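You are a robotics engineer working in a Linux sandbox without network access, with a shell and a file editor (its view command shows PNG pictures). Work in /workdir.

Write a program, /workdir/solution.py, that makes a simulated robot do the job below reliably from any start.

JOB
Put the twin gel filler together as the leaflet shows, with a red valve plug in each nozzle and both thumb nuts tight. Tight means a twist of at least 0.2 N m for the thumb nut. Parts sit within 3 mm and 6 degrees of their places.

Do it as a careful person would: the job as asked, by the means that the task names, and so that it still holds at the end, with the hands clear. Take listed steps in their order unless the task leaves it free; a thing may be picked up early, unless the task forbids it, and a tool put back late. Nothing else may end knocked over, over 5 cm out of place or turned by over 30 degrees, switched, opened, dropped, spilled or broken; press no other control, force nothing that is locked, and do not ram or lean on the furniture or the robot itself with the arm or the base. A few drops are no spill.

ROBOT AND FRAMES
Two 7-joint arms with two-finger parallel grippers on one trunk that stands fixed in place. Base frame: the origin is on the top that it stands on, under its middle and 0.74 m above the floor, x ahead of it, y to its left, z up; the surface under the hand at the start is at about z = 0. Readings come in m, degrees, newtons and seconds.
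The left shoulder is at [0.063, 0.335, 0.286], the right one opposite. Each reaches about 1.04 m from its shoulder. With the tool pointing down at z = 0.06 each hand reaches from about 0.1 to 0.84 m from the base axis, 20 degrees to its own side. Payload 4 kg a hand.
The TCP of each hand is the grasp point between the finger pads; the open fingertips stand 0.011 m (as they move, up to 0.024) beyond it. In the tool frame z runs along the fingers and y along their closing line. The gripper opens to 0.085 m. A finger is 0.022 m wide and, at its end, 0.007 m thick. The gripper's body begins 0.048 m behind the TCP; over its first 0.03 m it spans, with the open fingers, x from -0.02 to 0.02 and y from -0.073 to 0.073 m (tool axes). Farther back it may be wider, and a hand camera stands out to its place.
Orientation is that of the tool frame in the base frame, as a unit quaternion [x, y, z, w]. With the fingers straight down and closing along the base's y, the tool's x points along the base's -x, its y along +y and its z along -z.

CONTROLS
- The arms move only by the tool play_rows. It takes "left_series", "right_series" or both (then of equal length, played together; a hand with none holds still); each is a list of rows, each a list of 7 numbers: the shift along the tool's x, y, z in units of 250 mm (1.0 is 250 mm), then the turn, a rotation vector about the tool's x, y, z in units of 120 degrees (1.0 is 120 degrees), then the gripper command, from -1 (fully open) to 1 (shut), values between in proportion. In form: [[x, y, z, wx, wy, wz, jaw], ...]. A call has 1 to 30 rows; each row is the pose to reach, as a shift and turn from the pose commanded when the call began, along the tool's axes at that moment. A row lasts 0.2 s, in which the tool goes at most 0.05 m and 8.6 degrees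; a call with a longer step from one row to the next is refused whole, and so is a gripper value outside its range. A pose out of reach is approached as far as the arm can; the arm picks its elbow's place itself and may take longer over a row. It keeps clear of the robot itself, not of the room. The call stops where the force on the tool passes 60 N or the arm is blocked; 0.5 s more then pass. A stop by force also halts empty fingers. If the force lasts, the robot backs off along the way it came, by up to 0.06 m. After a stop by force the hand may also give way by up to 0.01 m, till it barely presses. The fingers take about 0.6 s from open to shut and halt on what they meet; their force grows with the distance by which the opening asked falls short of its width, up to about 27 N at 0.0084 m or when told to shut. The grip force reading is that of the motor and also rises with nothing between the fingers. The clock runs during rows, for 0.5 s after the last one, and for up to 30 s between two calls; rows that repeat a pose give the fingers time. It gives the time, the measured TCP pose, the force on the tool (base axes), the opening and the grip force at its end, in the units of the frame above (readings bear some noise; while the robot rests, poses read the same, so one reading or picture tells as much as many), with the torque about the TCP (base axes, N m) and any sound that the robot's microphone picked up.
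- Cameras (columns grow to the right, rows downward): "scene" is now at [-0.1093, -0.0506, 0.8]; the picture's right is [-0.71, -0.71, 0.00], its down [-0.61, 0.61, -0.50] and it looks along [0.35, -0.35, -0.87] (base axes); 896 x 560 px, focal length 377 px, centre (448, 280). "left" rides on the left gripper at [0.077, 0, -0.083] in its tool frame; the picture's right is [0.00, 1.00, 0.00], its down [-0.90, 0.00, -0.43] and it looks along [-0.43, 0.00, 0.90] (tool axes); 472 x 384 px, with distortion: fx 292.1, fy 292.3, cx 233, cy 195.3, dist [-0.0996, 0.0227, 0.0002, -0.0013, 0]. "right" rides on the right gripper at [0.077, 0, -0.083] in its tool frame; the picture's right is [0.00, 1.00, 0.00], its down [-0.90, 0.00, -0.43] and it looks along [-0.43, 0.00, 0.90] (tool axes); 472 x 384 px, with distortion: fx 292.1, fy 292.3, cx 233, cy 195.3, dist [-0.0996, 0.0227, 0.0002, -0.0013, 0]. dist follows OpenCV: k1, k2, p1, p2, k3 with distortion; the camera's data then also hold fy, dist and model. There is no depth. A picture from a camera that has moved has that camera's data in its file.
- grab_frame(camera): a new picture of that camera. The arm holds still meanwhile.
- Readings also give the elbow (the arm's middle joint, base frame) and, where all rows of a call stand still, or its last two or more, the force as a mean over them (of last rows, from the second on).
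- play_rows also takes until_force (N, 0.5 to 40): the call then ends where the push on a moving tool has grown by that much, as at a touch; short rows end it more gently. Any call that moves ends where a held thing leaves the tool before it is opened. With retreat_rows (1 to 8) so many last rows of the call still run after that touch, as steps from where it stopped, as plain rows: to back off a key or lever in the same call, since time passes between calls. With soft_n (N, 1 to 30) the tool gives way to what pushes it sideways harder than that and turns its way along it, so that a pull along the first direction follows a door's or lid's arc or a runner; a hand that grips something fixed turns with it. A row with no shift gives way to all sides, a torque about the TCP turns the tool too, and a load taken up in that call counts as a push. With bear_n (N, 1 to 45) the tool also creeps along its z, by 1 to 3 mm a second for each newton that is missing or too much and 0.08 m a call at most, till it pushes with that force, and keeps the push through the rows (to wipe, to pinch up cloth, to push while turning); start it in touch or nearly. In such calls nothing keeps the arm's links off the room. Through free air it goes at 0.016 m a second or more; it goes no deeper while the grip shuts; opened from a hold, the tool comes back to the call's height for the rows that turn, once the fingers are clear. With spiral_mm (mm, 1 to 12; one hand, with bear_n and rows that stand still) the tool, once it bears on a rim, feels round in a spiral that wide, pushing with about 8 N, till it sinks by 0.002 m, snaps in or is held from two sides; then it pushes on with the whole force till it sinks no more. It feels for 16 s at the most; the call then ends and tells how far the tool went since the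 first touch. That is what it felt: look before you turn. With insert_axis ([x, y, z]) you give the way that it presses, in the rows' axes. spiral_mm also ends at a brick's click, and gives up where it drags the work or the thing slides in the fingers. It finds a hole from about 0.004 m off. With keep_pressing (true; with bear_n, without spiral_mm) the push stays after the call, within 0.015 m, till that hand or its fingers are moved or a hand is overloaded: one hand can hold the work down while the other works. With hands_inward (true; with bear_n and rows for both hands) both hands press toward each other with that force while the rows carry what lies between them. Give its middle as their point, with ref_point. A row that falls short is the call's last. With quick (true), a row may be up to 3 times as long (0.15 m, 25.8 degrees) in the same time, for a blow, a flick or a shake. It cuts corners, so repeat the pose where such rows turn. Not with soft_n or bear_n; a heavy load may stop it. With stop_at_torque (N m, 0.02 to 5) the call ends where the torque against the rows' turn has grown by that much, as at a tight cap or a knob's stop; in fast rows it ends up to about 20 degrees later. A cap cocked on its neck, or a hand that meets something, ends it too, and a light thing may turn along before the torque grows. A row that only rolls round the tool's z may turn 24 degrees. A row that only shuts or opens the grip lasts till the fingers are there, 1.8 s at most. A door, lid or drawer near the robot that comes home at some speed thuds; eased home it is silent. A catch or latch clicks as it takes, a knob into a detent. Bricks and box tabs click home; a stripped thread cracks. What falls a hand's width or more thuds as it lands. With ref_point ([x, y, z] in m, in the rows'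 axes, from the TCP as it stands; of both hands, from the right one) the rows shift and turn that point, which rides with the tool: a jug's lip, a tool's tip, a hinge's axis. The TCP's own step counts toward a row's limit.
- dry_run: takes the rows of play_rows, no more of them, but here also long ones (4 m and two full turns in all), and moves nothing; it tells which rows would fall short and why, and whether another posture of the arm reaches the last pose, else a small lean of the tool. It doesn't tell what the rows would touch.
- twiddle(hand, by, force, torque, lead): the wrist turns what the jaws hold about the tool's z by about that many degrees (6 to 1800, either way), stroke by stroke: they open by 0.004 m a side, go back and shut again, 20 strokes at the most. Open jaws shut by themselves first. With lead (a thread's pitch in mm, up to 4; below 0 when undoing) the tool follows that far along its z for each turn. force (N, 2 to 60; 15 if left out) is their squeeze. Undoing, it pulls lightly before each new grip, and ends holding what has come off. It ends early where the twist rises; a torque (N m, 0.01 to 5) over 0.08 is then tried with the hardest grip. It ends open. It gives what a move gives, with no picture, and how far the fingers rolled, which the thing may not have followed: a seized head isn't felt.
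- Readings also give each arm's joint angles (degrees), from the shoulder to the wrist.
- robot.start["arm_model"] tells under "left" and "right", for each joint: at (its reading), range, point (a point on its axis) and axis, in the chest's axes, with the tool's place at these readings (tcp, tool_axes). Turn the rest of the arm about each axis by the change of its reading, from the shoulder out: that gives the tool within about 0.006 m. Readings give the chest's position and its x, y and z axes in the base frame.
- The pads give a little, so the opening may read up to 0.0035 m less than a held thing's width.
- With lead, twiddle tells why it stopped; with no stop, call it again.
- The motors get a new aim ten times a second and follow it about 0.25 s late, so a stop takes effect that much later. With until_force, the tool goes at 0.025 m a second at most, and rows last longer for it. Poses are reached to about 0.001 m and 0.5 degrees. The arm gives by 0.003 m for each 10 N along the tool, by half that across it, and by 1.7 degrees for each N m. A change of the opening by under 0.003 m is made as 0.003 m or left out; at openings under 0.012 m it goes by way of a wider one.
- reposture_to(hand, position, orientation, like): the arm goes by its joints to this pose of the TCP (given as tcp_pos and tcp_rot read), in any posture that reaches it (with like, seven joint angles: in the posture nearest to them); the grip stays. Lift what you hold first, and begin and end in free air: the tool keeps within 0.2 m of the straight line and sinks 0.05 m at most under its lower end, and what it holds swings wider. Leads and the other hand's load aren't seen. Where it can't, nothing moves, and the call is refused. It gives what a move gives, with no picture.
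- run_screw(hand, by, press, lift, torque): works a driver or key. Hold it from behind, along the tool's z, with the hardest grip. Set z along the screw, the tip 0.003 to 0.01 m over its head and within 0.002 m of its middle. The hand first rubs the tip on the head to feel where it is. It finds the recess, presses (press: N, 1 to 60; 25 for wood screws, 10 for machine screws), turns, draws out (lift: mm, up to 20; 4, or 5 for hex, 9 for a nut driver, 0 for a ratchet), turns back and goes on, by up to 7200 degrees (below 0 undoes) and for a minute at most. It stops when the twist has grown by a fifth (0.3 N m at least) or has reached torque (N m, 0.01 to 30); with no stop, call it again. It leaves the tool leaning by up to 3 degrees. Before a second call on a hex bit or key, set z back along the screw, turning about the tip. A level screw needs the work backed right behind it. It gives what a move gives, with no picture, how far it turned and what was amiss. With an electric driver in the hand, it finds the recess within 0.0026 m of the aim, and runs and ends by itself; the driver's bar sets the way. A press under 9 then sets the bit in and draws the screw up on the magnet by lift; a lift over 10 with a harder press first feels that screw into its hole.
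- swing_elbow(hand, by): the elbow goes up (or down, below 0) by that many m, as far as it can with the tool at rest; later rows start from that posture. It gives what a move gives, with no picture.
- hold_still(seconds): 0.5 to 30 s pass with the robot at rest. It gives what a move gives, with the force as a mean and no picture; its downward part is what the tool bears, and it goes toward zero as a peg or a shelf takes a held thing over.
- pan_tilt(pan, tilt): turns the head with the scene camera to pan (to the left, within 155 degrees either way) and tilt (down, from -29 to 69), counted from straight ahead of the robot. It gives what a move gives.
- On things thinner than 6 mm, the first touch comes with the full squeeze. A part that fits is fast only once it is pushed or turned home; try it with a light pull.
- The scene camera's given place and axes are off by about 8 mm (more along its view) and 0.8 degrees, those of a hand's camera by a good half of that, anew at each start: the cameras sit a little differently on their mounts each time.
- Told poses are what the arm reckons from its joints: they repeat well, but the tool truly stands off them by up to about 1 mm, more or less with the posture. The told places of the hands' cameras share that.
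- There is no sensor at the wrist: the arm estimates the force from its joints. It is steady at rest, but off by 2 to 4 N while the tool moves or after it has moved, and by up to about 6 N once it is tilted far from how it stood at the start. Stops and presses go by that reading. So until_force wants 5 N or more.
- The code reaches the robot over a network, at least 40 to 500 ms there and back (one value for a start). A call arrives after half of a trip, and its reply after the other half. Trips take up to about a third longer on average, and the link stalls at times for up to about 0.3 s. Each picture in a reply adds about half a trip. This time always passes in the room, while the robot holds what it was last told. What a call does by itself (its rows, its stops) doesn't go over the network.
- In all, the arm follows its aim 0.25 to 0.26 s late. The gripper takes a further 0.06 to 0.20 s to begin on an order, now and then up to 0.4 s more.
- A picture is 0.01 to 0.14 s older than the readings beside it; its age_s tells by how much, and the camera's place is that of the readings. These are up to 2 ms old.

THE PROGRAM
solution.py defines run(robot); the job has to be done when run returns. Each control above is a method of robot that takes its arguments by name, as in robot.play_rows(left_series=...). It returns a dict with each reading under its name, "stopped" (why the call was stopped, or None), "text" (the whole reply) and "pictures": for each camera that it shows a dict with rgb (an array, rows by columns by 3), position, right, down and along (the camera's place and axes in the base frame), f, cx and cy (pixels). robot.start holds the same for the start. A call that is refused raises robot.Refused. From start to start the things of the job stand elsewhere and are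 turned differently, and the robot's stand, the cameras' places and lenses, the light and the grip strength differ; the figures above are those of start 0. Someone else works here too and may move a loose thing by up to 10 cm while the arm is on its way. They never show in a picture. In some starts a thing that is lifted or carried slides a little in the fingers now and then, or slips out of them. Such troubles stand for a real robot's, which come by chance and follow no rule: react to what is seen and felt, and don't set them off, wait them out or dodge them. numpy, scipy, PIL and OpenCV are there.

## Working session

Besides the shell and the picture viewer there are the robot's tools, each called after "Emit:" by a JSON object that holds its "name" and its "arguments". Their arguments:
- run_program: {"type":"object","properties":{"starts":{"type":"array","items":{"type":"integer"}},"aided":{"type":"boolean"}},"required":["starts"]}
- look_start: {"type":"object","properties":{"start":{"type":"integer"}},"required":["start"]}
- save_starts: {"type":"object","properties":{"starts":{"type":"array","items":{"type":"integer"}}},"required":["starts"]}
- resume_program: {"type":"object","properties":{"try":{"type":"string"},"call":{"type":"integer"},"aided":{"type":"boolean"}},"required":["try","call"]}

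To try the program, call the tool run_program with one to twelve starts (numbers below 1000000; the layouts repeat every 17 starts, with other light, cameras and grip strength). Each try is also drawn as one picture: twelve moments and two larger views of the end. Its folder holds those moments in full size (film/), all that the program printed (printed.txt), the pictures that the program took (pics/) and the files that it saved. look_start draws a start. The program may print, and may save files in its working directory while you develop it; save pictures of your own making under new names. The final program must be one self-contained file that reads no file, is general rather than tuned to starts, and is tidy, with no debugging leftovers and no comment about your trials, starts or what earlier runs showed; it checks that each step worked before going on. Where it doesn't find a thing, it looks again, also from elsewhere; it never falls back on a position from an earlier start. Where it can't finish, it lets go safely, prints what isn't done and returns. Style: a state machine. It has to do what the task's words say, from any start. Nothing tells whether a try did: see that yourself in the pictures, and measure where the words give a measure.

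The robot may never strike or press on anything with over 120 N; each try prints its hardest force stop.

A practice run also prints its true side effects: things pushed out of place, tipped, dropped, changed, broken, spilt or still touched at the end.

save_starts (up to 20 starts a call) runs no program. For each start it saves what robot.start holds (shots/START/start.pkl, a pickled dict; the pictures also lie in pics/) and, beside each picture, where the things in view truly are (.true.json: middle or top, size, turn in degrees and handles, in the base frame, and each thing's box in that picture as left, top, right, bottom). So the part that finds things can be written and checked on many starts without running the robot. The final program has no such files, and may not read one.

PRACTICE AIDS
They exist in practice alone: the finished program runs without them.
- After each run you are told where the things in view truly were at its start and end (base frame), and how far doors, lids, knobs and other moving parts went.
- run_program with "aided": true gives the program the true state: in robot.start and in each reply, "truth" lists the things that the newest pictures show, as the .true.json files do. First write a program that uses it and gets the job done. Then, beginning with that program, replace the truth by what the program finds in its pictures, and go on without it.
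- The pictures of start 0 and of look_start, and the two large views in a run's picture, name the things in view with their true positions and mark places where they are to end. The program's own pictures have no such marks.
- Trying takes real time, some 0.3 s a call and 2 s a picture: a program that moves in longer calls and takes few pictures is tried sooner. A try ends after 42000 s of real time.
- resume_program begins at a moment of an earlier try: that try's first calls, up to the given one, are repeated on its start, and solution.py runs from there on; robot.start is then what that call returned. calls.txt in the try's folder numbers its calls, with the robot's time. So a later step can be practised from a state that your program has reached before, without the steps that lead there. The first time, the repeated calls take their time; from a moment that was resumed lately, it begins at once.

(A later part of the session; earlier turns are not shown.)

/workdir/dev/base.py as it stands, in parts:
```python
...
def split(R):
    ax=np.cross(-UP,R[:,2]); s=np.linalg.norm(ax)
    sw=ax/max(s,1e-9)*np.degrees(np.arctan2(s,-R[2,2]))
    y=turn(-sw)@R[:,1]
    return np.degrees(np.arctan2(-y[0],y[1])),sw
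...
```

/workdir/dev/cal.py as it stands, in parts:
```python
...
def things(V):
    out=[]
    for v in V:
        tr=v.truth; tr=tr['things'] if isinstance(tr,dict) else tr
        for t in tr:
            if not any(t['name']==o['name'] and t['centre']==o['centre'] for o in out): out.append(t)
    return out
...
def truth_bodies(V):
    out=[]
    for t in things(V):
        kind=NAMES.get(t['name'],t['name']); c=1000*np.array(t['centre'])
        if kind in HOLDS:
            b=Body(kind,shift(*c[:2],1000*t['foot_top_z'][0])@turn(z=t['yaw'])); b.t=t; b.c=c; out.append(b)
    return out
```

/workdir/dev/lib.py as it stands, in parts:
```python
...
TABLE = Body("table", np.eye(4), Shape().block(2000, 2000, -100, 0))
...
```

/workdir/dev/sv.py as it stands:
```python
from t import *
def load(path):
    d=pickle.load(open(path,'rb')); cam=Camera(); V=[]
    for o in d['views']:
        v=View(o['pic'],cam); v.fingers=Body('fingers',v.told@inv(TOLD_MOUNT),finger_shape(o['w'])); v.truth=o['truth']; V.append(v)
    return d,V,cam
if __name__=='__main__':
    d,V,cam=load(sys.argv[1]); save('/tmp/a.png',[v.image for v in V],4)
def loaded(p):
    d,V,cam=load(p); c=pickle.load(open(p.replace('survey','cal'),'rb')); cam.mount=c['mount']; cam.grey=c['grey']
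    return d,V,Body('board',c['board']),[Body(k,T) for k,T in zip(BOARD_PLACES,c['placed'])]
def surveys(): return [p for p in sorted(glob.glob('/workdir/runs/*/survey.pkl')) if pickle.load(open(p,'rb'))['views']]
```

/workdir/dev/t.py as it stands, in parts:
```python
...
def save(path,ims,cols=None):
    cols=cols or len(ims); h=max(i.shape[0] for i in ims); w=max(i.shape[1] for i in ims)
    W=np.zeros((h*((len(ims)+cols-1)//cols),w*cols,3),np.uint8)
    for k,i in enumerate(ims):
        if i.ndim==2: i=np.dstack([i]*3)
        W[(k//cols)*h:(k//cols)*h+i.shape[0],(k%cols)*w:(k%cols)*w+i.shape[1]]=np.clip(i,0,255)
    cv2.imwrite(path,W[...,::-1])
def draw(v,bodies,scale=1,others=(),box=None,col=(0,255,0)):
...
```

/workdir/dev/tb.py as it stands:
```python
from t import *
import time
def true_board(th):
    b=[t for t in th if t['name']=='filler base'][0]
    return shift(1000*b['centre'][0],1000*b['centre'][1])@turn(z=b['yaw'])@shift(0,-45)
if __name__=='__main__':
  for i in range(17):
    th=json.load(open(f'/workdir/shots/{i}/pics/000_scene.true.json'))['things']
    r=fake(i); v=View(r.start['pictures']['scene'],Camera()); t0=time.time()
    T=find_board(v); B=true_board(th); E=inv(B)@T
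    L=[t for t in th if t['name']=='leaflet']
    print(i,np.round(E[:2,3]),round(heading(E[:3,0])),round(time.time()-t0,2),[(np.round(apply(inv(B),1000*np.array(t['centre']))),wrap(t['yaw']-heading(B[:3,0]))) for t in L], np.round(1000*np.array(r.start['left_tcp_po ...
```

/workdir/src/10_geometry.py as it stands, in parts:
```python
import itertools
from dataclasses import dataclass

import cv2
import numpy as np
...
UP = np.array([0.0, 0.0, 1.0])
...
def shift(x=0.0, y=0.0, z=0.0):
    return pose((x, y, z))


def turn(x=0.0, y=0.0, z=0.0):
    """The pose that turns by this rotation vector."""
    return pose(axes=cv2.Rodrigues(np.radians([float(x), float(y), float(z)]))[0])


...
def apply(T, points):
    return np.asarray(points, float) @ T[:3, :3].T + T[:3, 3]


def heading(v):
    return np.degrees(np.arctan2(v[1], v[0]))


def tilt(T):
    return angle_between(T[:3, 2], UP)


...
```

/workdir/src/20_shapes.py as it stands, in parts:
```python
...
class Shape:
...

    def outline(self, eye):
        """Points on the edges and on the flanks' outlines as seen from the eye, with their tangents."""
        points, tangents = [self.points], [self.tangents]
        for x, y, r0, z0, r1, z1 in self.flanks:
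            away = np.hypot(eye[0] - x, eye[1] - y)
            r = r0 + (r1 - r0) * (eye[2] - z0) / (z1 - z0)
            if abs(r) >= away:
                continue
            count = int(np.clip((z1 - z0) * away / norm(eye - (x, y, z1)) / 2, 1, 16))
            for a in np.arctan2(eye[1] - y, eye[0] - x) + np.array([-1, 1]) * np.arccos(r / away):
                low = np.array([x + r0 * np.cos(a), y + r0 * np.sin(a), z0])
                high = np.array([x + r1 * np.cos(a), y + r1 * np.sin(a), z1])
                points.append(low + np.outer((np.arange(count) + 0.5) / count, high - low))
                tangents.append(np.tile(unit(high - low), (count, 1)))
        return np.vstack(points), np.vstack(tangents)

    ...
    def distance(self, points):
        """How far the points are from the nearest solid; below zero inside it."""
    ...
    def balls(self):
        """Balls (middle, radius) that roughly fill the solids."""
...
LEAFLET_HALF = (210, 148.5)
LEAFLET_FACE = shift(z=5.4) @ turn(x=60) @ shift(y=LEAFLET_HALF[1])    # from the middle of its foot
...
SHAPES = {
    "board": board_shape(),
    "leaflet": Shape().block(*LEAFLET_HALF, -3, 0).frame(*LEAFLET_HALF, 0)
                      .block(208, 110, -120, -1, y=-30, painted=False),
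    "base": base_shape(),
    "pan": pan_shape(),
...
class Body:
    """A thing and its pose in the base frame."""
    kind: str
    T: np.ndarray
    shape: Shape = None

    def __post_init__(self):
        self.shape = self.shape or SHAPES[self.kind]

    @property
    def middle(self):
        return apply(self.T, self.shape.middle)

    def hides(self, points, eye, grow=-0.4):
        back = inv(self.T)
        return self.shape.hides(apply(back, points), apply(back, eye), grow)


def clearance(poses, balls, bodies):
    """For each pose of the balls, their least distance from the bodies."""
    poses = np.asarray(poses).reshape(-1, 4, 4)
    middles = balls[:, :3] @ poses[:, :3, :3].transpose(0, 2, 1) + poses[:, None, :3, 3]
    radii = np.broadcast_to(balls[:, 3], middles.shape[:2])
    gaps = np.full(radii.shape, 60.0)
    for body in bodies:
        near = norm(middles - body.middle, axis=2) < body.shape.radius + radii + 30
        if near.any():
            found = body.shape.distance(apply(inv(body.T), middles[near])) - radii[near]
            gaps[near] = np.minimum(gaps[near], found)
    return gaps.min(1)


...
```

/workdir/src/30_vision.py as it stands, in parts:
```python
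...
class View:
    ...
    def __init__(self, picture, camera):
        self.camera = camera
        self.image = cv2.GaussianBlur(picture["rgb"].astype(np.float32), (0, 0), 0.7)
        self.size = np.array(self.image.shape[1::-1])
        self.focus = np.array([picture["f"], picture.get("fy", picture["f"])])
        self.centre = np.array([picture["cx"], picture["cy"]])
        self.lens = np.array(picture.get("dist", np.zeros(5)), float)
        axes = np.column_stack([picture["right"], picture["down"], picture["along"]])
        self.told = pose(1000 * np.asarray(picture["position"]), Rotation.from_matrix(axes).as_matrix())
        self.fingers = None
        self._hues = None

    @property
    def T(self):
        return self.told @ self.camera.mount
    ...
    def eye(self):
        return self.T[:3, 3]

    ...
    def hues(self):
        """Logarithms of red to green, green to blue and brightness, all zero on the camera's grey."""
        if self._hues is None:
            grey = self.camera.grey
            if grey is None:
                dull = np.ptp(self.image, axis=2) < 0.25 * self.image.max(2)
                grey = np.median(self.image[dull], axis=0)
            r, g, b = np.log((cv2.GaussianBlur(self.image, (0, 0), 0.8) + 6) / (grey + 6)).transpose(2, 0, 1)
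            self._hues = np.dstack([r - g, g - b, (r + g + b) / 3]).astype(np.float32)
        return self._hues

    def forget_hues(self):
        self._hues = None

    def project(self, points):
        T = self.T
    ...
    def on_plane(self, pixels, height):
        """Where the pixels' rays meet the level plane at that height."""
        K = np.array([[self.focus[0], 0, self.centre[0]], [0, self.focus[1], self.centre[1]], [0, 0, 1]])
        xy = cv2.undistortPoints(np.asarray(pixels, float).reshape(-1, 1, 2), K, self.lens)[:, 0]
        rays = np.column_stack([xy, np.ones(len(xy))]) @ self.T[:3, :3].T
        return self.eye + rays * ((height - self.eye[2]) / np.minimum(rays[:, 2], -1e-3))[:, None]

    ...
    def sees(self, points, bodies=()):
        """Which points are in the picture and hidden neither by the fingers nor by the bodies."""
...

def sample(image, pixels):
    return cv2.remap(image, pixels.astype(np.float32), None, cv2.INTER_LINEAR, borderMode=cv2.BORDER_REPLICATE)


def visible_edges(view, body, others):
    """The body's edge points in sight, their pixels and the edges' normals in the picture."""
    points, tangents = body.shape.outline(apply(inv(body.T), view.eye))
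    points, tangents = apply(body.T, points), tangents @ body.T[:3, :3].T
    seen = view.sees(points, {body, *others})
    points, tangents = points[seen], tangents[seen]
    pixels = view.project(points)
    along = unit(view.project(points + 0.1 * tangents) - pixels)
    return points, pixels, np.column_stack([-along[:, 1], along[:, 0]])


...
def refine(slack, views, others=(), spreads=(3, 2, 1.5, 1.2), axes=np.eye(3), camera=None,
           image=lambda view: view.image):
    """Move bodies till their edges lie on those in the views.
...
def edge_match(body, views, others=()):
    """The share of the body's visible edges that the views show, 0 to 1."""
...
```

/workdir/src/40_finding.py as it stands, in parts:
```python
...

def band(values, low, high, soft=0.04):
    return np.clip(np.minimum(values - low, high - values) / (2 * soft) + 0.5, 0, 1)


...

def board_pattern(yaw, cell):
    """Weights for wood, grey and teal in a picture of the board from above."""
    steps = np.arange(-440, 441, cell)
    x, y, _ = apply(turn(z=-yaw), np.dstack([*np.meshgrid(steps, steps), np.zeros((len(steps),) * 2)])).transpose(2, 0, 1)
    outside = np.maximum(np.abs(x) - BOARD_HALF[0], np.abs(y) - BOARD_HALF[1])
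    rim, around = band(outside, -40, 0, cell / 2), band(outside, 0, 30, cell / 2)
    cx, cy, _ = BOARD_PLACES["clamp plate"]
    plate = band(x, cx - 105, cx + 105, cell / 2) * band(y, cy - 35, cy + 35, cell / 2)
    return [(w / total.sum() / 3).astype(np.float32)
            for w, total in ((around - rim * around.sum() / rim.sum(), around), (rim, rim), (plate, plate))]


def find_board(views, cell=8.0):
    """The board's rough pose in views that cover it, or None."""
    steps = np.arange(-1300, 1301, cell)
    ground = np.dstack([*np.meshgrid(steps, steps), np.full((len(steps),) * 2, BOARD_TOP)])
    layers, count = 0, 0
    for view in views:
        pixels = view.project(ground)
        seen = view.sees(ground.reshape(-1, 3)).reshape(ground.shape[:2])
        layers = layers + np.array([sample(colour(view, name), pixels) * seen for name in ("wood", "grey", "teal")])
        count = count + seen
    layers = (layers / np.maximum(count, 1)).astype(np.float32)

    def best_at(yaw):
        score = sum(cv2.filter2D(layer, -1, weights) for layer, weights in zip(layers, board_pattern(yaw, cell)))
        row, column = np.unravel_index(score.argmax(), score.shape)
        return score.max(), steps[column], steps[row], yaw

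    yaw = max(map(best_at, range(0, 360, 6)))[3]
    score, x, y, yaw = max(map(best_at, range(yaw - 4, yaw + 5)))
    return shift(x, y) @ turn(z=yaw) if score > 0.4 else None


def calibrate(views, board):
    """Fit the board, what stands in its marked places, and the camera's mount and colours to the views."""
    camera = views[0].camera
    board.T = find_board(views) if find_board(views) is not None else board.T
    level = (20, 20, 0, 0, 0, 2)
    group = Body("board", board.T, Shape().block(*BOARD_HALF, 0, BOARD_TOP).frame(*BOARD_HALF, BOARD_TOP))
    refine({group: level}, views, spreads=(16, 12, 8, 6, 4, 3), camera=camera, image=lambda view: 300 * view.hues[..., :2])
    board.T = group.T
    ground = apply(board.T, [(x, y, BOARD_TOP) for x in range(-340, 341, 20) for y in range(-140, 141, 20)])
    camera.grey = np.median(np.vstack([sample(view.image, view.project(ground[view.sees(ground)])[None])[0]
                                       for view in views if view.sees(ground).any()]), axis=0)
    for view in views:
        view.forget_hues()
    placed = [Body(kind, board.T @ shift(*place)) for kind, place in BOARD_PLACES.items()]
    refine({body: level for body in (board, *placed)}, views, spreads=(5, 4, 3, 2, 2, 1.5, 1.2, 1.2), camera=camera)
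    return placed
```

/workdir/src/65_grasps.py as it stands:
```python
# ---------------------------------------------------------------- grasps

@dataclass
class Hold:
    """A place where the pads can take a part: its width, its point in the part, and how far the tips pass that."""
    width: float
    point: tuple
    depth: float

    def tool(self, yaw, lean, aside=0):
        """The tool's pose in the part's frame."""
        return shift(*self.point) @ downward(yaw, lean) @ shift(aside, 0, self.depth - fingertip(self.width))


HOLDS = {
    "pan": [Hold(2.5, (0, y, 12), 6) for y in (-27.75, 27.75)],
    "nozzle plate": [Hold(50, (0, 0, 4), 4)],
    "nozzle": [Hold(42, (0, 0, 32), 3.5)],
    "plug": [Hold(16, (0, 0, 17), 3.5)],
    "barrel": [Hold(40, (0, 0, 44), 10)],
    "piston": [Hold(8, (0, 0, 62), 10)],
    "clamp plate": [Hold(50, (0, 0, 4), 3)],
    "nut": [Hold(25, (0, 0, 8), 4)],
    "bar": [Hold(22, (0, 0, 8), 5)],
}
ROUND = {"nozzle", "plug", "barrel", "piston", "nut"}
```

View /tmp/a.png

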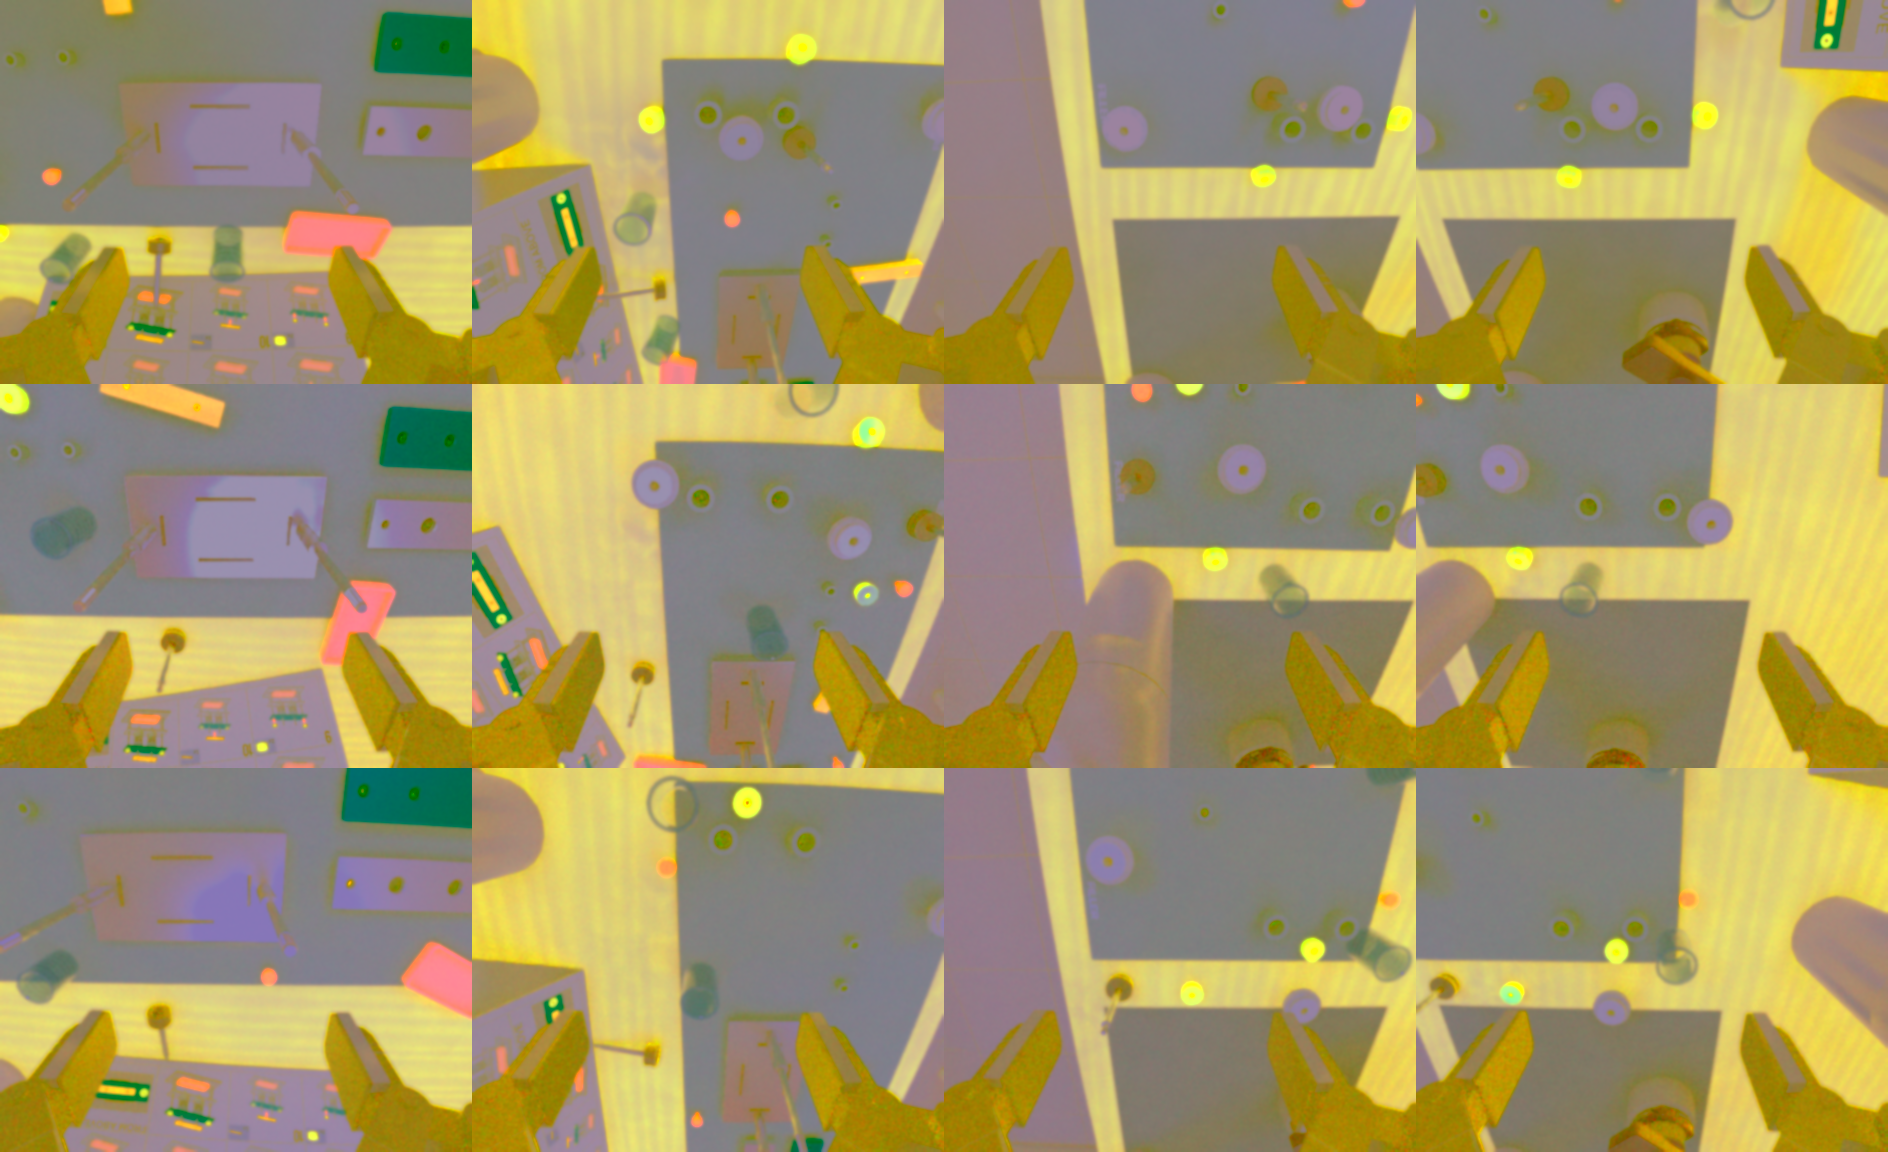

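```bash
cd /workdir && python3 - <<'E'
s=open('src/40_finding.py').read()
a=s.index('def band'); b=s.index('def board_pattern')
s=s[:a]+'''SILVER = [((0.022, 0.14), (-0.1, 0.1), (-0.3, 1)), ((-0.15, 0.15), (-0.15, 0.15), (0.35, 2))]
COLOURS = {       # ranges of a view's three hues
    "wood": [((0.12, 0.45), (0.22, 0.8), (-0.9, 0.5))],
    "board": [((-0.25, 0.12), (-0.15, 0.16), (-0.6, 0.6))],
    "leaflet": [((0.02, 0.16), (-0.05, 0.16), (-0.35, 1))],
    "base": SILVER,
    "pan": [((0.4, 0.78), (-0.08, 0.14), (-0.8, 0.8))],
    "nozzle plate": SILVER,
    "nozzle": SILVER,
    "plug": [((0.7, 1.6), (-0.1, 0.38), (-1.6, 0.6))],
    "barrel": [((-0.22, -0.035), (-0.16, 0.06), (-0.8, 0.1)), ((-0.05, 0.17), (0.05, 0.23), (-0.7, -0.08))],
    "piston": [((-0.1, 0.25), (-0.15, 0.17), (-3, -0.6))],
    "clamp plate": [((-3, -0.45), (-0.5, 0.3), (-2, 1))],
    "nut": [((-0.1, 0.55), (0.52, 2), (-2, 1)), ((-0.15, 0.12), (0.14, 0.6), (0.15, 1))],
    "bar": [((0.29, 0.55), (0.12, 0.36), (-1.4, -0.1))],
}
RESTS = {         # the tilts at which a part can lie on a level top
    "pan": (0, 180), "nozzle": (0, 180, 55, 90, 123), "plug": (0, 180, 90, 70), "barrel": (0, 90),
    "piston": (0, 100), "nut": (0, 90), "bar": (0, 90),
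}
ROUND = {"nozzle", "plug", "barrel", "piston", "nut"}


def band(values, low, high, soft):
    return np.clip(np.minimum(values - low, high - values) / (2 * soft) + 0.5, 0, 1)


def colour(view, name):
    """For each pixel, how well it has the colour of that thing, 0 to 1."""
    if name not in view.maps:
        view.maps[name] = np.maximum.reduce([
            np.minimum.reduce([band(view.hues[..., k], *limits[k], soft) for k, soft in enumerate((0.02, 0.02, 0.05))])
            for limits in COLOURS[name]]).astype(np.float32)
    return view.maps[name]


def silhouette(view, bodies):
    """A mask of the pixels that the bodies' coloured solids cover."""
    mask = np.zeros(view.image.shape[:2], np.uint8)
    for body in bodies:
        for corners in body.shape.painted:
            corners = apply(body.T, corners)
            if ((corners - view.eye) @ view.T[:3, 2]).max() > 20:
                cv2.fillConvexPoly(mask, cv2.convexHull(np.round(view.project(corners)).astype(np.int32)), 1)
    return mask


def gather(views, points, picture):
    """The sum of a picture's values at the points over the views, and in how many each lies in the open."""
    total = count = np.zeros(points.shape[:-1])
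    for view in views:
        pixels = view.project(points)
        if "open" not in view.maps:
            fingers = cv2.dilate(silhouette(view, [view.fingers] if view.fingers else []), np.ones((7, 7)))
            view.maps["open"] = 1 - fingers.astype(np.float32)
        seen = view.inside(pixels) * sample(view.maps["open"], pixels)
        total, count = total + seen * sample(picture(view), pixels), count + seen
    return total, count


def share(views, points, picture, doubt=0.3):
    """The mean of a picture's values over each row of points; the fewer are seen, the lower."""
    total, count = gather(views, points, picture)
    return total.sum(-1) / (count.sum(-1) + doubt * points.shape[-2])


'''+s[b:]
a=s.index('    layers, count = 0, 0'); b=s.index('    def best_at')
s=s[:a]+'''    layers = [share(views, ground[:, :, None], partial(colour, name=name), 1e-3).astype(np.float32)
              for name in ("wood", "board", "clamp plate")]

'''+s[b:]
s=s.replace('''    board.T = find_board(views) if find_board(views) is not None else board.T
''','''    closer = find_board(views)
    board.T = board.T if closer is None else closer
''').replace("view.forget_hues()","view.maps.clear()")
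s+='''def find_leaflet(views, board):
    """The leaflet that stands behind the board, or None."""
    half = LEAFLET_HALF[0]
    rim = [(x, 6 - LEAFLET_HALF[1], 0) for x in np.linspace(5 - half, half - 5, 15)]
    rim += [(side * (half - 5), y, 0) for side in (-1, 1) for y in range(-130, 0, 25)]
    beside = [(x, -12, 0) for x in np.linspace(-half, half, 15)]
    beside += apply(LEAFLET_FACE, [(side * (half + 14), y, 0) for side in (-1, 1) for y in range(-140, -40, 20)]).tolist()
    feet = board.T @ np.array([shift(x, y) @ turn(z=yaw) for x in range(-200, 201, 12)
                               for y in range(170, 400, 9) for yaw in range(-30, 31, 3)])
    score = sum(share(views, spread_over(feet, points), partial(colour, name=name))
                for points, name in ((apply(LEAFLET_FACE, rim), "leaflet"), (beside, "wood")))
    leaflet = Body("leaflet", feet[score.argmax()] @ LEAFLET_FACE)
    refine({leaflet: (15, 15, 0, 0, 0, 3)}, views, spreads=(8, 6, 4, 3, 2, 1.5))
    return leaflet if edge_match(leaflet, views) > 0.5 else None


def busy(view):
    """For each pixel, whether there are edges about it, 0 to 1."""
    if "busy" not in view.maps:
        slope = norm(np.dstack([cv2.Sobel(view.image, -1, *way) for way in ((1, 0), (0, 1))]), axis=2) / 8
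        view.maps["busy"] = cv2.GaussianBlur(slope ** 2 / (slope ** 2 + 25), (0, 0), 2.5)
    return view.maps["busy"]


def sightings(kind, views, known):
    """Points in space at which the views agree on a patch of the part's colour."""
    shape = SHAPES[kind]
    size = np.sort(np.ptp(shape.core, axis=0))
    heights = np.arange(3.0, 200, 3)
    alike = [body for body in known if body.kind == "leaflet" or COLOURS.get(body.kind) is COLOURS[kind]]
    patches = {view: cv2.morphologyEx(cv2.GaussianBlur(colour(view, kind), (0, 0), 1.5), cv2.MORPH_CLOSE, np.ones((5, 5)))
               * (1 - cv2.dilate(silhouette(view, [*alike, view.fingers]), np.ones((5, 5)))) for view in views}
    ball = np.vstack([np.eye(3), -np.eye(3)]) * size[0] / 3
    found = []
    for view, patch in patches.items():
        mask = cv2.morphologyEx((patch > 0.5).astype(np.uint8), cv2.MORPH_OPEN, np.ones((5, 5)))
        _, _, stats, middles = cv2.connectedComponentsWithStats(mask)
        for area, middle in zip(stats[1:, 4], middles[1:]):
            ray = view.on_plane(np.tile(middle, (len(heights), 1)), heights)
            expected = size[1] * size[2] * (view.focus[0] / norm(ray - view.eye, axis=1)) ** 2
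            score = share(views, ray[:, None] + ball, patches.get) - np.abs(heights - shape.core[:, 2].mean() - 4) / 900
            score[(area < 0.2 * expected) | (area > 3 * expected) | (ray[:, 2] > view.eye[2] - 60)] = 0
            found.append((score.max(), ray[score.argmax()]))
    points = []
    for score, point in sorted(found, key=lambda item: -item[0]):
        if score > 0.35 and all(norm(point - other) > 0.5 * size[1] for other in points):
            points.append(point)
    return points


def looks_right(body, views, known):
    """How well the body's edges and colour agree with the views, 0 to 1."""
    core = apply(body.T, body.shape.core)
    hues = [sample(colour(view, body.kind), view.project(core[view.sees(core, set(known) - {body})])) for view in views]
    hues = np.concatenate(hues)
    return edge_match(body, views, known) * (0.4 + 0.6 * hues.sum() / (len(hues) + 0.2 * len(core)))


def level_under(point, known):
    """The height of the highest top under the point."""
    line = np.column_stack([np.tile(point[:2], (max(int(point[2]), 1), 1)), np.arange(max(int(point[2]), 1)) + 0.5])
    inside = np.any([body.shape.distance(apply(inv(body.T), line)) < 0 for body in known], axis=0)
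    return line[inside, 2].max() + 0.5 if inside.any() else 0.0


def fit_part(kind, point, views, known):
    """The pose of a part seen about the point that agrees best with the views: its score and its body."""
    shape = SHAPES[kind]
    middle, level = shape.core.mean(0), level_under(point, known)
    views = [view for view in views if view.inside(view.project(point), -20)]
    guesses = []
    for lying in (*RESTS.get(kind, (0,)), 25, 70):
        resting = lying in RESTS.get(kind, (0,))
        yaws = (0,) if kind in ROUND and lying % 180 == 0 else range(0, 360, 5)
        poses = np.array([shift(*point) @ turn(z=yaw) @ turn(x=lying) @ shift(*-middle) for yaw in yaws])
        if resting:
            poses[:, 2, 3] += level - apply(poses[0], shape.corners)[:, 2].min()
        score = share(views, spread_over(poses, shape.core), partial(colour, name=kind))
        if kind in ROUND and len(shape.stem):
            score += 0.7 * (share(views, spread_over(poses, shape.stem), busy) - 0.5)
        guesses.append((score.max() + 0.5 * (lying == 0), resting, poses[score.argmax()]))
    spin = 12 * (kind not in ROUND)
    fits = []
    for _, resting, T in sorted(guesses, key=lambda guess: -guess[0])[:4]:
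        body = Body(kind, T, resting=resting)
        refine({body: (8, 8, 0, 0, 0, 12) if resting else (6, 6, 6, 15, 15, 15)}, views, known, (5, 4, 3, 2, 1.5, 1.2))
        fits.append((looks_right(body, views, known) + 0.04 * resting + 0.02 * (tilt(T) < 1), body))
    body = Body(kind, max(fits, key=lambda fit: fit[0])[1].T)
    refine({body: (5, 5, 5, 15, 15, 15)}, views, known, (4, 3, 3, 2, 2, 1.5, 1.2))
    return max([*fits, (looks_right(body, views, known), body)], key=lambda fit: fit[0])


def find_parts(kind, count, views, known):
    """Up to that many parts of a kind, other than the known things."""
    fits = [fit_part(kind, point, views, known) for point in sightings(kind, views, known)[:count + 4]]
    parts = []
    for score, body in sorted(fits, key=lambda fit: -fit[0]):
        body.score = score
        if score > 0.3 and len(parts) < count and clearance(body.T, body.shape.balls(), [*known, *parts])[0] > -5:
            parts.append(body)
    return parts


'''
s=s.replace("    spin = 12 * (kind not in ROUND)\n","")
open('src/40_finding.py','w').write(s)

s=open('src/30_vision.py').read()
s=s.replace("        self._hues = None\n\n    @property\n    def T","        self.maps = {}                    # pictures made from this one\n\n    @property\n    def T")
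s=s.replace("if self._hues is None:","if \"hues\" not in self.maps:").replace("self._hues = np.dstack","self.maps[\"hues\"] = np.dstack").replace("return self._hues\n","return self.maps[\"hues\"]\n").replace("    def forget_hues(self):\n        self._hues = None\n\n","")
a=s.index('def sample'); b=s.index('def visible_edges')
s=s[:a]+'''def sample(image, pixels):
    """The picture's values at any array of pixels."""
    flat = np.zeros((pixels[..., 0].size // 1000 + 1, 1000, 2), np.float32)
    flat.reshape(-1)[:pixels.size] = pixels.ravel()
    values = cv2.remap(image, flat, None, cv2.INTER_LINEAR, borderMode=cv2.BORDER_REPLICATE)
    return values.reshape(-1, *image.shape[2:])[:pixels[..., 0].size].reshape(pixels.shape[:-1] + image.shape[2:])


'''+s[b:]
open('src/30_vision.py','w').write(s)

s=open('src/10_geometry.py').read()
s=s.replace("from dataclasses import dataclass\n","from dataclasses import dataclass\nfrom functools import cached_property, partial\n")
s=s.replace("def heading(v):",'''def spread_over(poses, points):
    """The points as they lie at each of the poses."""
    return np.asarray(points, float) @ poses[:, :3, :3].transpose(0, 2, 1) + poses[:, None, :3, 3]


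def heading(v):''')
open('src/10_geometry.py','w').write(s)

s=open('src/20_shapes.py').read()
s=s.replace("middles = balls[:, :3] @ poses[:, :3, :3].transpose(0, 2, 1) + poses[:, None, :3, 3]","middles = spread_over(poses, balls[:, :3])")
s=s.replace("    shape: Shape = None\n","    shape: Shape = None\n    resting: bool = False                 # on a level top, so that its height and tilt are known\n")
s=s.replace('''    def outline(self, eye):''','''    @cached_property
    def core(self):
        """Points a little inside the coloured solids."""
        return np.vstack([corners.mean(0) + k * (corners - corners.mean(0)) for corners in self.painted for k in (0.85, 0.6)])

    @cached_property
    def stem(self):
        """Points along the axis of a round part where it is not coloured."""
        axis = np.outer(np.arange(2, self.corners[:, 2].max(), 4), UP)
        return axis[(axis[:, 2] < self.core[:, 2].min() - 4) | (axis[:, 2] > self.core[:, 2].max() + 4)]

    @cached_property
    def corners(self):
        """Points of which the thing's hull is made."""
        rims = [(x + k * r, y + j * r, z) for x, y, r0, z0, r1, z1 in self.flanks
                for r, z in ((r0, z0), (r1, z1)) for k, j in ((1, 0), (0, 1), (-1, 0), (0, -1))]
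        return np.vstack([*self.painted, *rims])

    def outline(self, eye):''')
open('src/20_shapes.py','w').write(s)
s=open('src/65_grasps.py').read()
s=s.replace('ROUND = {"nozzle", "plug", "barrel", "piston", "nut"}\n','')
open('src/65_grasps.py','w').write(s)
E
python3 build.py; cd dev; cat > det.py <<'E'
from cal import *
ims=[]
for p in surveys():
    if len(sys.argv)>1 and not any(a in p for a in sys.argv[1:]): continue
    d,V,board,P=loaded(p); T=truth_bodies(V); t0=time.time()
    L=find_leaflet(V,board); known=[TABLE,board,*P]+([L] if L else []); print(p[-22:-11],'leaflet',L and (apply(inv(board.T)@L.T,(0,-148.5,0)).round(),round(edge_match(L,V),2)),round(time.time()-t0,1))
    line=''; F=[]
    for kind,n in (('pan',1),('bar',1),('nut',2),('plug',2),('nozzle',2),('piston',2),('barrel',2)):
        found=find_parts(kind,n+1,V,known); known+=found[:n]; F+=found[:n]
        for k,b in enumerate(found):
            C=[t for t in T if t.kind==kind]; c=apply(b.T,(0,0,b.shape.corners[:,2].max()/2))
            t=min(C,key=lambda t:norm(t.c-c)) if C else None
            line+=f" {'!!' if k>=n else ''}{kind}:{b.score:.2f} e{norm(t.c-c):.1f} {tilt(b.T):.0f}/{t.t['tilt']}{'' if b.resting else '*'}"
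        if len(found)<n: line+=f' MISSING {kind}'
    print('  ',line,round(time.time()-t0,1))
save('/tmp/a.png',[draw(v,F,1,known) for v in V],4)
E
python3 det.py
```

```text
010_start14 leaflet (array([-50., 256.,   5.]), np.float64(0.96)) 1.1
    pan:0.90 e1.4 0/0 bar:0.82 e1.4 0/0 nut:0.86 e1.3 0/0 nut:0.77 e1.3 26/29* plug:0.81 e2.0 0/0 plug:0.80 e1.4 0/0 nozzle:0.89 e1.3 0/0 nozzle:0.85 e1.7 0/0 piston:0.78 e2.1 0/0 piston:0.74 e1.1 0/0 barrel:0.52 e1.5 0/0 barrel:0.48 e2.0 0/0 7.3
011_start19 leaflet (array([ 20., 283.,   5.]), np.float64(0.93)) 0.9
    pan:0.80 e1.6 8/8* bar:0.87 e1.0 0/0 nut:0.88 e1.6 0/0 nut:0.80 e1.1 0/0 plug:0.81 e1.2 0/0 plug:0.80 e1.0 0/0 nozzle:0.88 e1.5 0/0 nozzle:0.80 e1.7 1/0* piston:0.76 e1.1 0/0 piston:0.76 e1.5 0/0 barrel:0.60 e1.1 0/0 barrel:0.47 e0.8 0/0 !!barrel:0.36 e702.4 3/0* 7.2
011_start20 leaflet (array([-57., 294.,   5.]), np.float64(0.96)) 0.9
    MISSING pan bar:0.81 e1.0 0/0 nut:0.79 e1.6 1/0* nut:0.73 e1.2 17/20* plug:0.88 e0.8 0/0 plug:0.79 e1.5 0/0 nozzle:0.86 e1.9 0/0 nozzle:0.83 e1.5 0/0 piston:0.87 e0.9 0/0 piston:0.77 e1.7 0/0 barrel:0.42 e0.9 2/0* barrel:0.40 e0.5 0/0 !!barrel:0.31 e729.2 0/0 7.6
011_start22 leaflet (array([ 43., 240.,   5.]), np.float64(0.94)) 0.9
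    pan:0.38 e12.9 180/11 !!pan:0.32 e16.9 13/11* bar:0.78 e1.5 0/0 nut:0.76 e1.1 16/19* nut:0.75 e1.5 27/24* plug:0.74 e2.0 0/0 plug:0.74 e2.1 0/0 nozzle:0.76 e1.9 0/0 nozzle:0.74 e1.9 0/0 piston:0.81 e2.0 0/0 piston:0.54 e1.9 72/72* barrel:0.54 e1.2 0/0 barrel:0.39 e511.1 90/13 7.8
011_start24 leaflet (array([  9., 295.,   5.]), np.float64(0.97)) 1.0
    pan:0.53 e10.7 180/6 !!pan:0.35 e30.4 0/6 bar:0.54 e0.8 6/7* nut:0.87 e1.2 0/0 nut:0.85 e1.1 0/0 plug:0.77 e1.0 5/0* plug:0.71 e0.9 0/0 nozzle:0.83 e1.8 0/0 nozzle:0.75 e1.3 2/0* !!nozzle:0.33 e324.0 68/0* piston:0.72 e2.1 0/0* piston:0.48 e2.6 100/100 !!piston:0.33 e471.9 100/0 barrel:0.48 e1.3 0/0 barrel:0.44 e0.6 0/0 !!barrel:0.33 e571.9 43/0* 7.6
011_start26 leaflet (array([-32., 233.,   5.]), np.float64(0.94)) 1.0
    pan:0.80 e1.4 0/0 !!pan:0.49 e17.7 0/0 bar:0.81 e1.4 0/0 nut:0.87 e1.3 0/0 nut:0.86 e1.4 0/0 plug:0.86 e1.1 0/0 plug:0.74 e1.6 0/0 nozzle:0.87 e1.3 0/0 nozzle:0.34 e8.5 96/0* piston:0.77 e1.5 0/0 piston:0.54 e2.1 66/65* barrel:0.61 e544.7 38/0* barrel:0.51 e1.3 0/0 !!barrel:0.48 e0.8 0/0 8.0
011_start27 leaflet (array([ 73., 294.,   5.]), np.float64(0.97)) 1.0
    MISSING pan bar:0.84 e1.4 0/0 nut:0.80 e1.5 1/0* nut:0.77 e2.1 18/20* plug:0.80 e1.6 0/0 plug:0.77 e2.0 0/0 nozzle:0.81 e1.9 1/0* nozzle:0.81 e1.7 2/0* piston:0.83 e2.2 0/0 piston:0.79 e1.7 0/0 barrel:0.52 e1.7 0/0 barrel:0.48 e1.4 0/0 7.2
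011_start30 leaflet (array([-46., 293.,   5.]), np.float64(0.94)) 0.9
    pan:0.85 e0.3 0/0 !!pan:0.49 e18.0 1/0* bar:0.74 e0.9 0/0 !!bar:0.35 e383.2 86/0* nut:0.84 e1.0 0/0 nut:0.75 e0.7 0/0* plug:0.78 e0.5 0/0 plug:0.77 e1.2 5/0* nozzle:0.42 e6.6 48/0* nozzle:0.40 e5.1 101/0* piston:0.78 e1.1 0/0 piston:0.53 e1.7 100/100 barrel:0.46 e1.0 0/0 barrel:0.38 e0.9 0/0 !!barrel:0.34 e680.0 90/0 7.3
```

```bash
cd /workdir/dev && cat > dbg.py <<'E'
from cal import *
ims=[]
for tag,kind in [a.split(':') for a in sys.argv[1:]]:
    p=[p for p in surveys() if 'start'+tag in p][0]; d,V,board,P=loaded(p); L=find_leaflet(V,board); known=[TABLE,board,*P,L]
    T=[t for t in truth_bodies(V) if t.kind==kind]; print(tag,kind,[t.c for t in T])
    for pt in sightings(kind,V,known)[:5]:
        s,b=fit_part(kind,pt,V,known); print('  ',pt,apply(inv(board.T),pt),round(s,2),round(tilt(b.T)),b.middle,clearance(b.T,b.shape.balls(),known))
        vs=sorted(V,key=lambda v:-v.sees(apply(b.T,b.shape.core),known).sum())[:2]
        for v in vs:
            im=draw(v,[b],2,known,150); c=draw(type('X',(),dict(image=np.dstack([255*colour(v,kind)]*3),project=v.project))(),[],2); q=v.project(b.middle)*2
            x0=int(np.clip(q[0]-75,0,c.shape[1]-150)); y0=int(np.clip(q[1]-75,0,c.shape[0]-150)); ims.append(np.vstack([im,c[y0:y0+150,x0:x0+150]]))
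save('/tmp/a.png',ims,12)
E
python3 dbg.py 20:pan 22:pan 27:pan 30:nozzle 26:nozzle 22:barrel 26:barrel
```

```text
20 pan [array([ 591., -611.,   16.])]
   [ 600.38 -614.83   12.  ] [-309.3   161.74   12.  ] 0.79 68 [ 593.86 -625.33    4.37] [-29.07]
22 pan [array([ 511., -537.,   15.])]
   [ 501.39 -553.37   21.  ] [-143.79  185.08   21.  ] 0.38 180 [ 504.27 -545.28    7.75] [-2.5]
   [ 483.55 -486.72   45.  ] [-84.11 150.46  45.  ] 0.21 0 [ 482.04 -489.46   15.75] [0.]
   [ 516.61 -502.76   54.  ] [-118.85  138.49   54.  ] 0.32 13 [ 511.9  -524.52   26.39] [8.96]
27 pan [array([692., 525.,  15.])]
   [692.47 515.78   3.  ] [-154.14  176.21    3.  ] 0.64 170 [691.25 516.86  14.3 ] [-5.24]
   [658.22 537.84  33.  ] [-145.66  136.36   33.  ] 0.28 0 [662.73 541.93  15.75] [0.]
30 nozzle [array([180., -91.,  21.]), array([442., -59.,  29.])]
   [195.93 -94.69  39.  ] [395.58  76.68  39.  ] 0.42 48 [175.97 -91.92  26.2 ] [10.86]
   [437.59 -68.84  36.  ] [ 242.2  -111.86   36.  ] 0.39 94 [446.99 -53.47  41.98] [13.15]
   [ 646.23 -140.56    9.  ] [  43.55 -207.85    9.  ] 0.26 90 [ 632.12 -144.24   21.  ] [0.87]
   [ 849.7  -349.68   39.  ] [-248.17 -202.65   39.  ] 0.27 56 [ 839.38 -347.89   15.9 ] [2.25]
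   [ 954.14 -450.06   12.  ] [-393.01 -204.92   12.  ] 0.3 55 [ 950.88 -458.04   14.07] [0.11]
26 nozzle [array([ 156., -158.,   21.]), array([ 272., -236.,   29.])]
   [ 280.47 -246.29   39.  ] [229.15 125.12  39.  ] 0.34 96 [ 270.17 -231.65   36.08] [6.95]
   [ 265.59 -244.39   24.  ] [241.04 134.27  24.  ] 0.33 90 [ 273.9  -236.36   29.  ] [0.87]
   [ 169.7  -155.93   45.  ] [371.4  139.22  45.  ] 0.41 94 [ 151.2  -159.73   34.61] [11.62]
   [300.63 220.04   3.  ] [ 543.85 -219.6     3.  ] 0.28 32 [303.42 216.71 -14.89] [-32.87]
   [  95.3  -316.93    9.  ] [310.54 305.81   9.  ] 0.19 90 [ 109.62 -315.95   21.  ] [0.87]
22 barrel [array([ 407., -452.,   32.]), array([ 254., -318.,   28.])]
   [ 412.23 -448.39   24.  ] [ -6.53 173.64  24.  ] 0.45 8 [ 407.41 -452.32   22.11] [-7.07]
   [  81.16 -294.02   51.  ] [336.95 297.97  51.  ] 0.16 90 [  84.59 -291.95   20.  ] [-0.]
   [ 258.35 -315.29   24.  ] [196.42 187.97  24.  ] 0.54 0 [ 253.75 -319.18   28.  ] [0.]
   [ 680.77 -867.     15.  ] [-492.23  280.65   15.  ] 0.39 90 [ 685.64 -880.35   20.  ] [0.]
   [ 160.25 -270.08  165.  ] [297.82 225.19 165.  ] 0.14 27 [ 159.37 -273.16  161.17] [60.]
26 barrel [array([ 408., -397.,   36.]), array([ 464., -117.,   36.])]
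   [ 413.87 -390.59   24.  ] [ 32.8  133.26  24.  ] 0.48 0 [ 408.8  -397.15   36.  ] [0.]
   [ 467.08 -120.57   51.  ] [185.59 -95.64  51.  ] 0.49 0 [ 465.22 -117.57   36.  ] [-0.]
   [ 412.22 -395.3    45.  ] [ 30.65 137.77  45.  ] 0.48 0 [ 408.83 -397.25   36.  ] [0.]
   [ 473.61 -116.93   30.  ] [ 183.53 -102.82   30.  ] 0.51 0 [ 465.19 -117.52   36.  ] [-0.]
   [ 688.78 -867.73   42.  ] [-498.65  277.47   42.  ] 0.61 38 [ 690.93 -862.4    35.79] [5.47]
```

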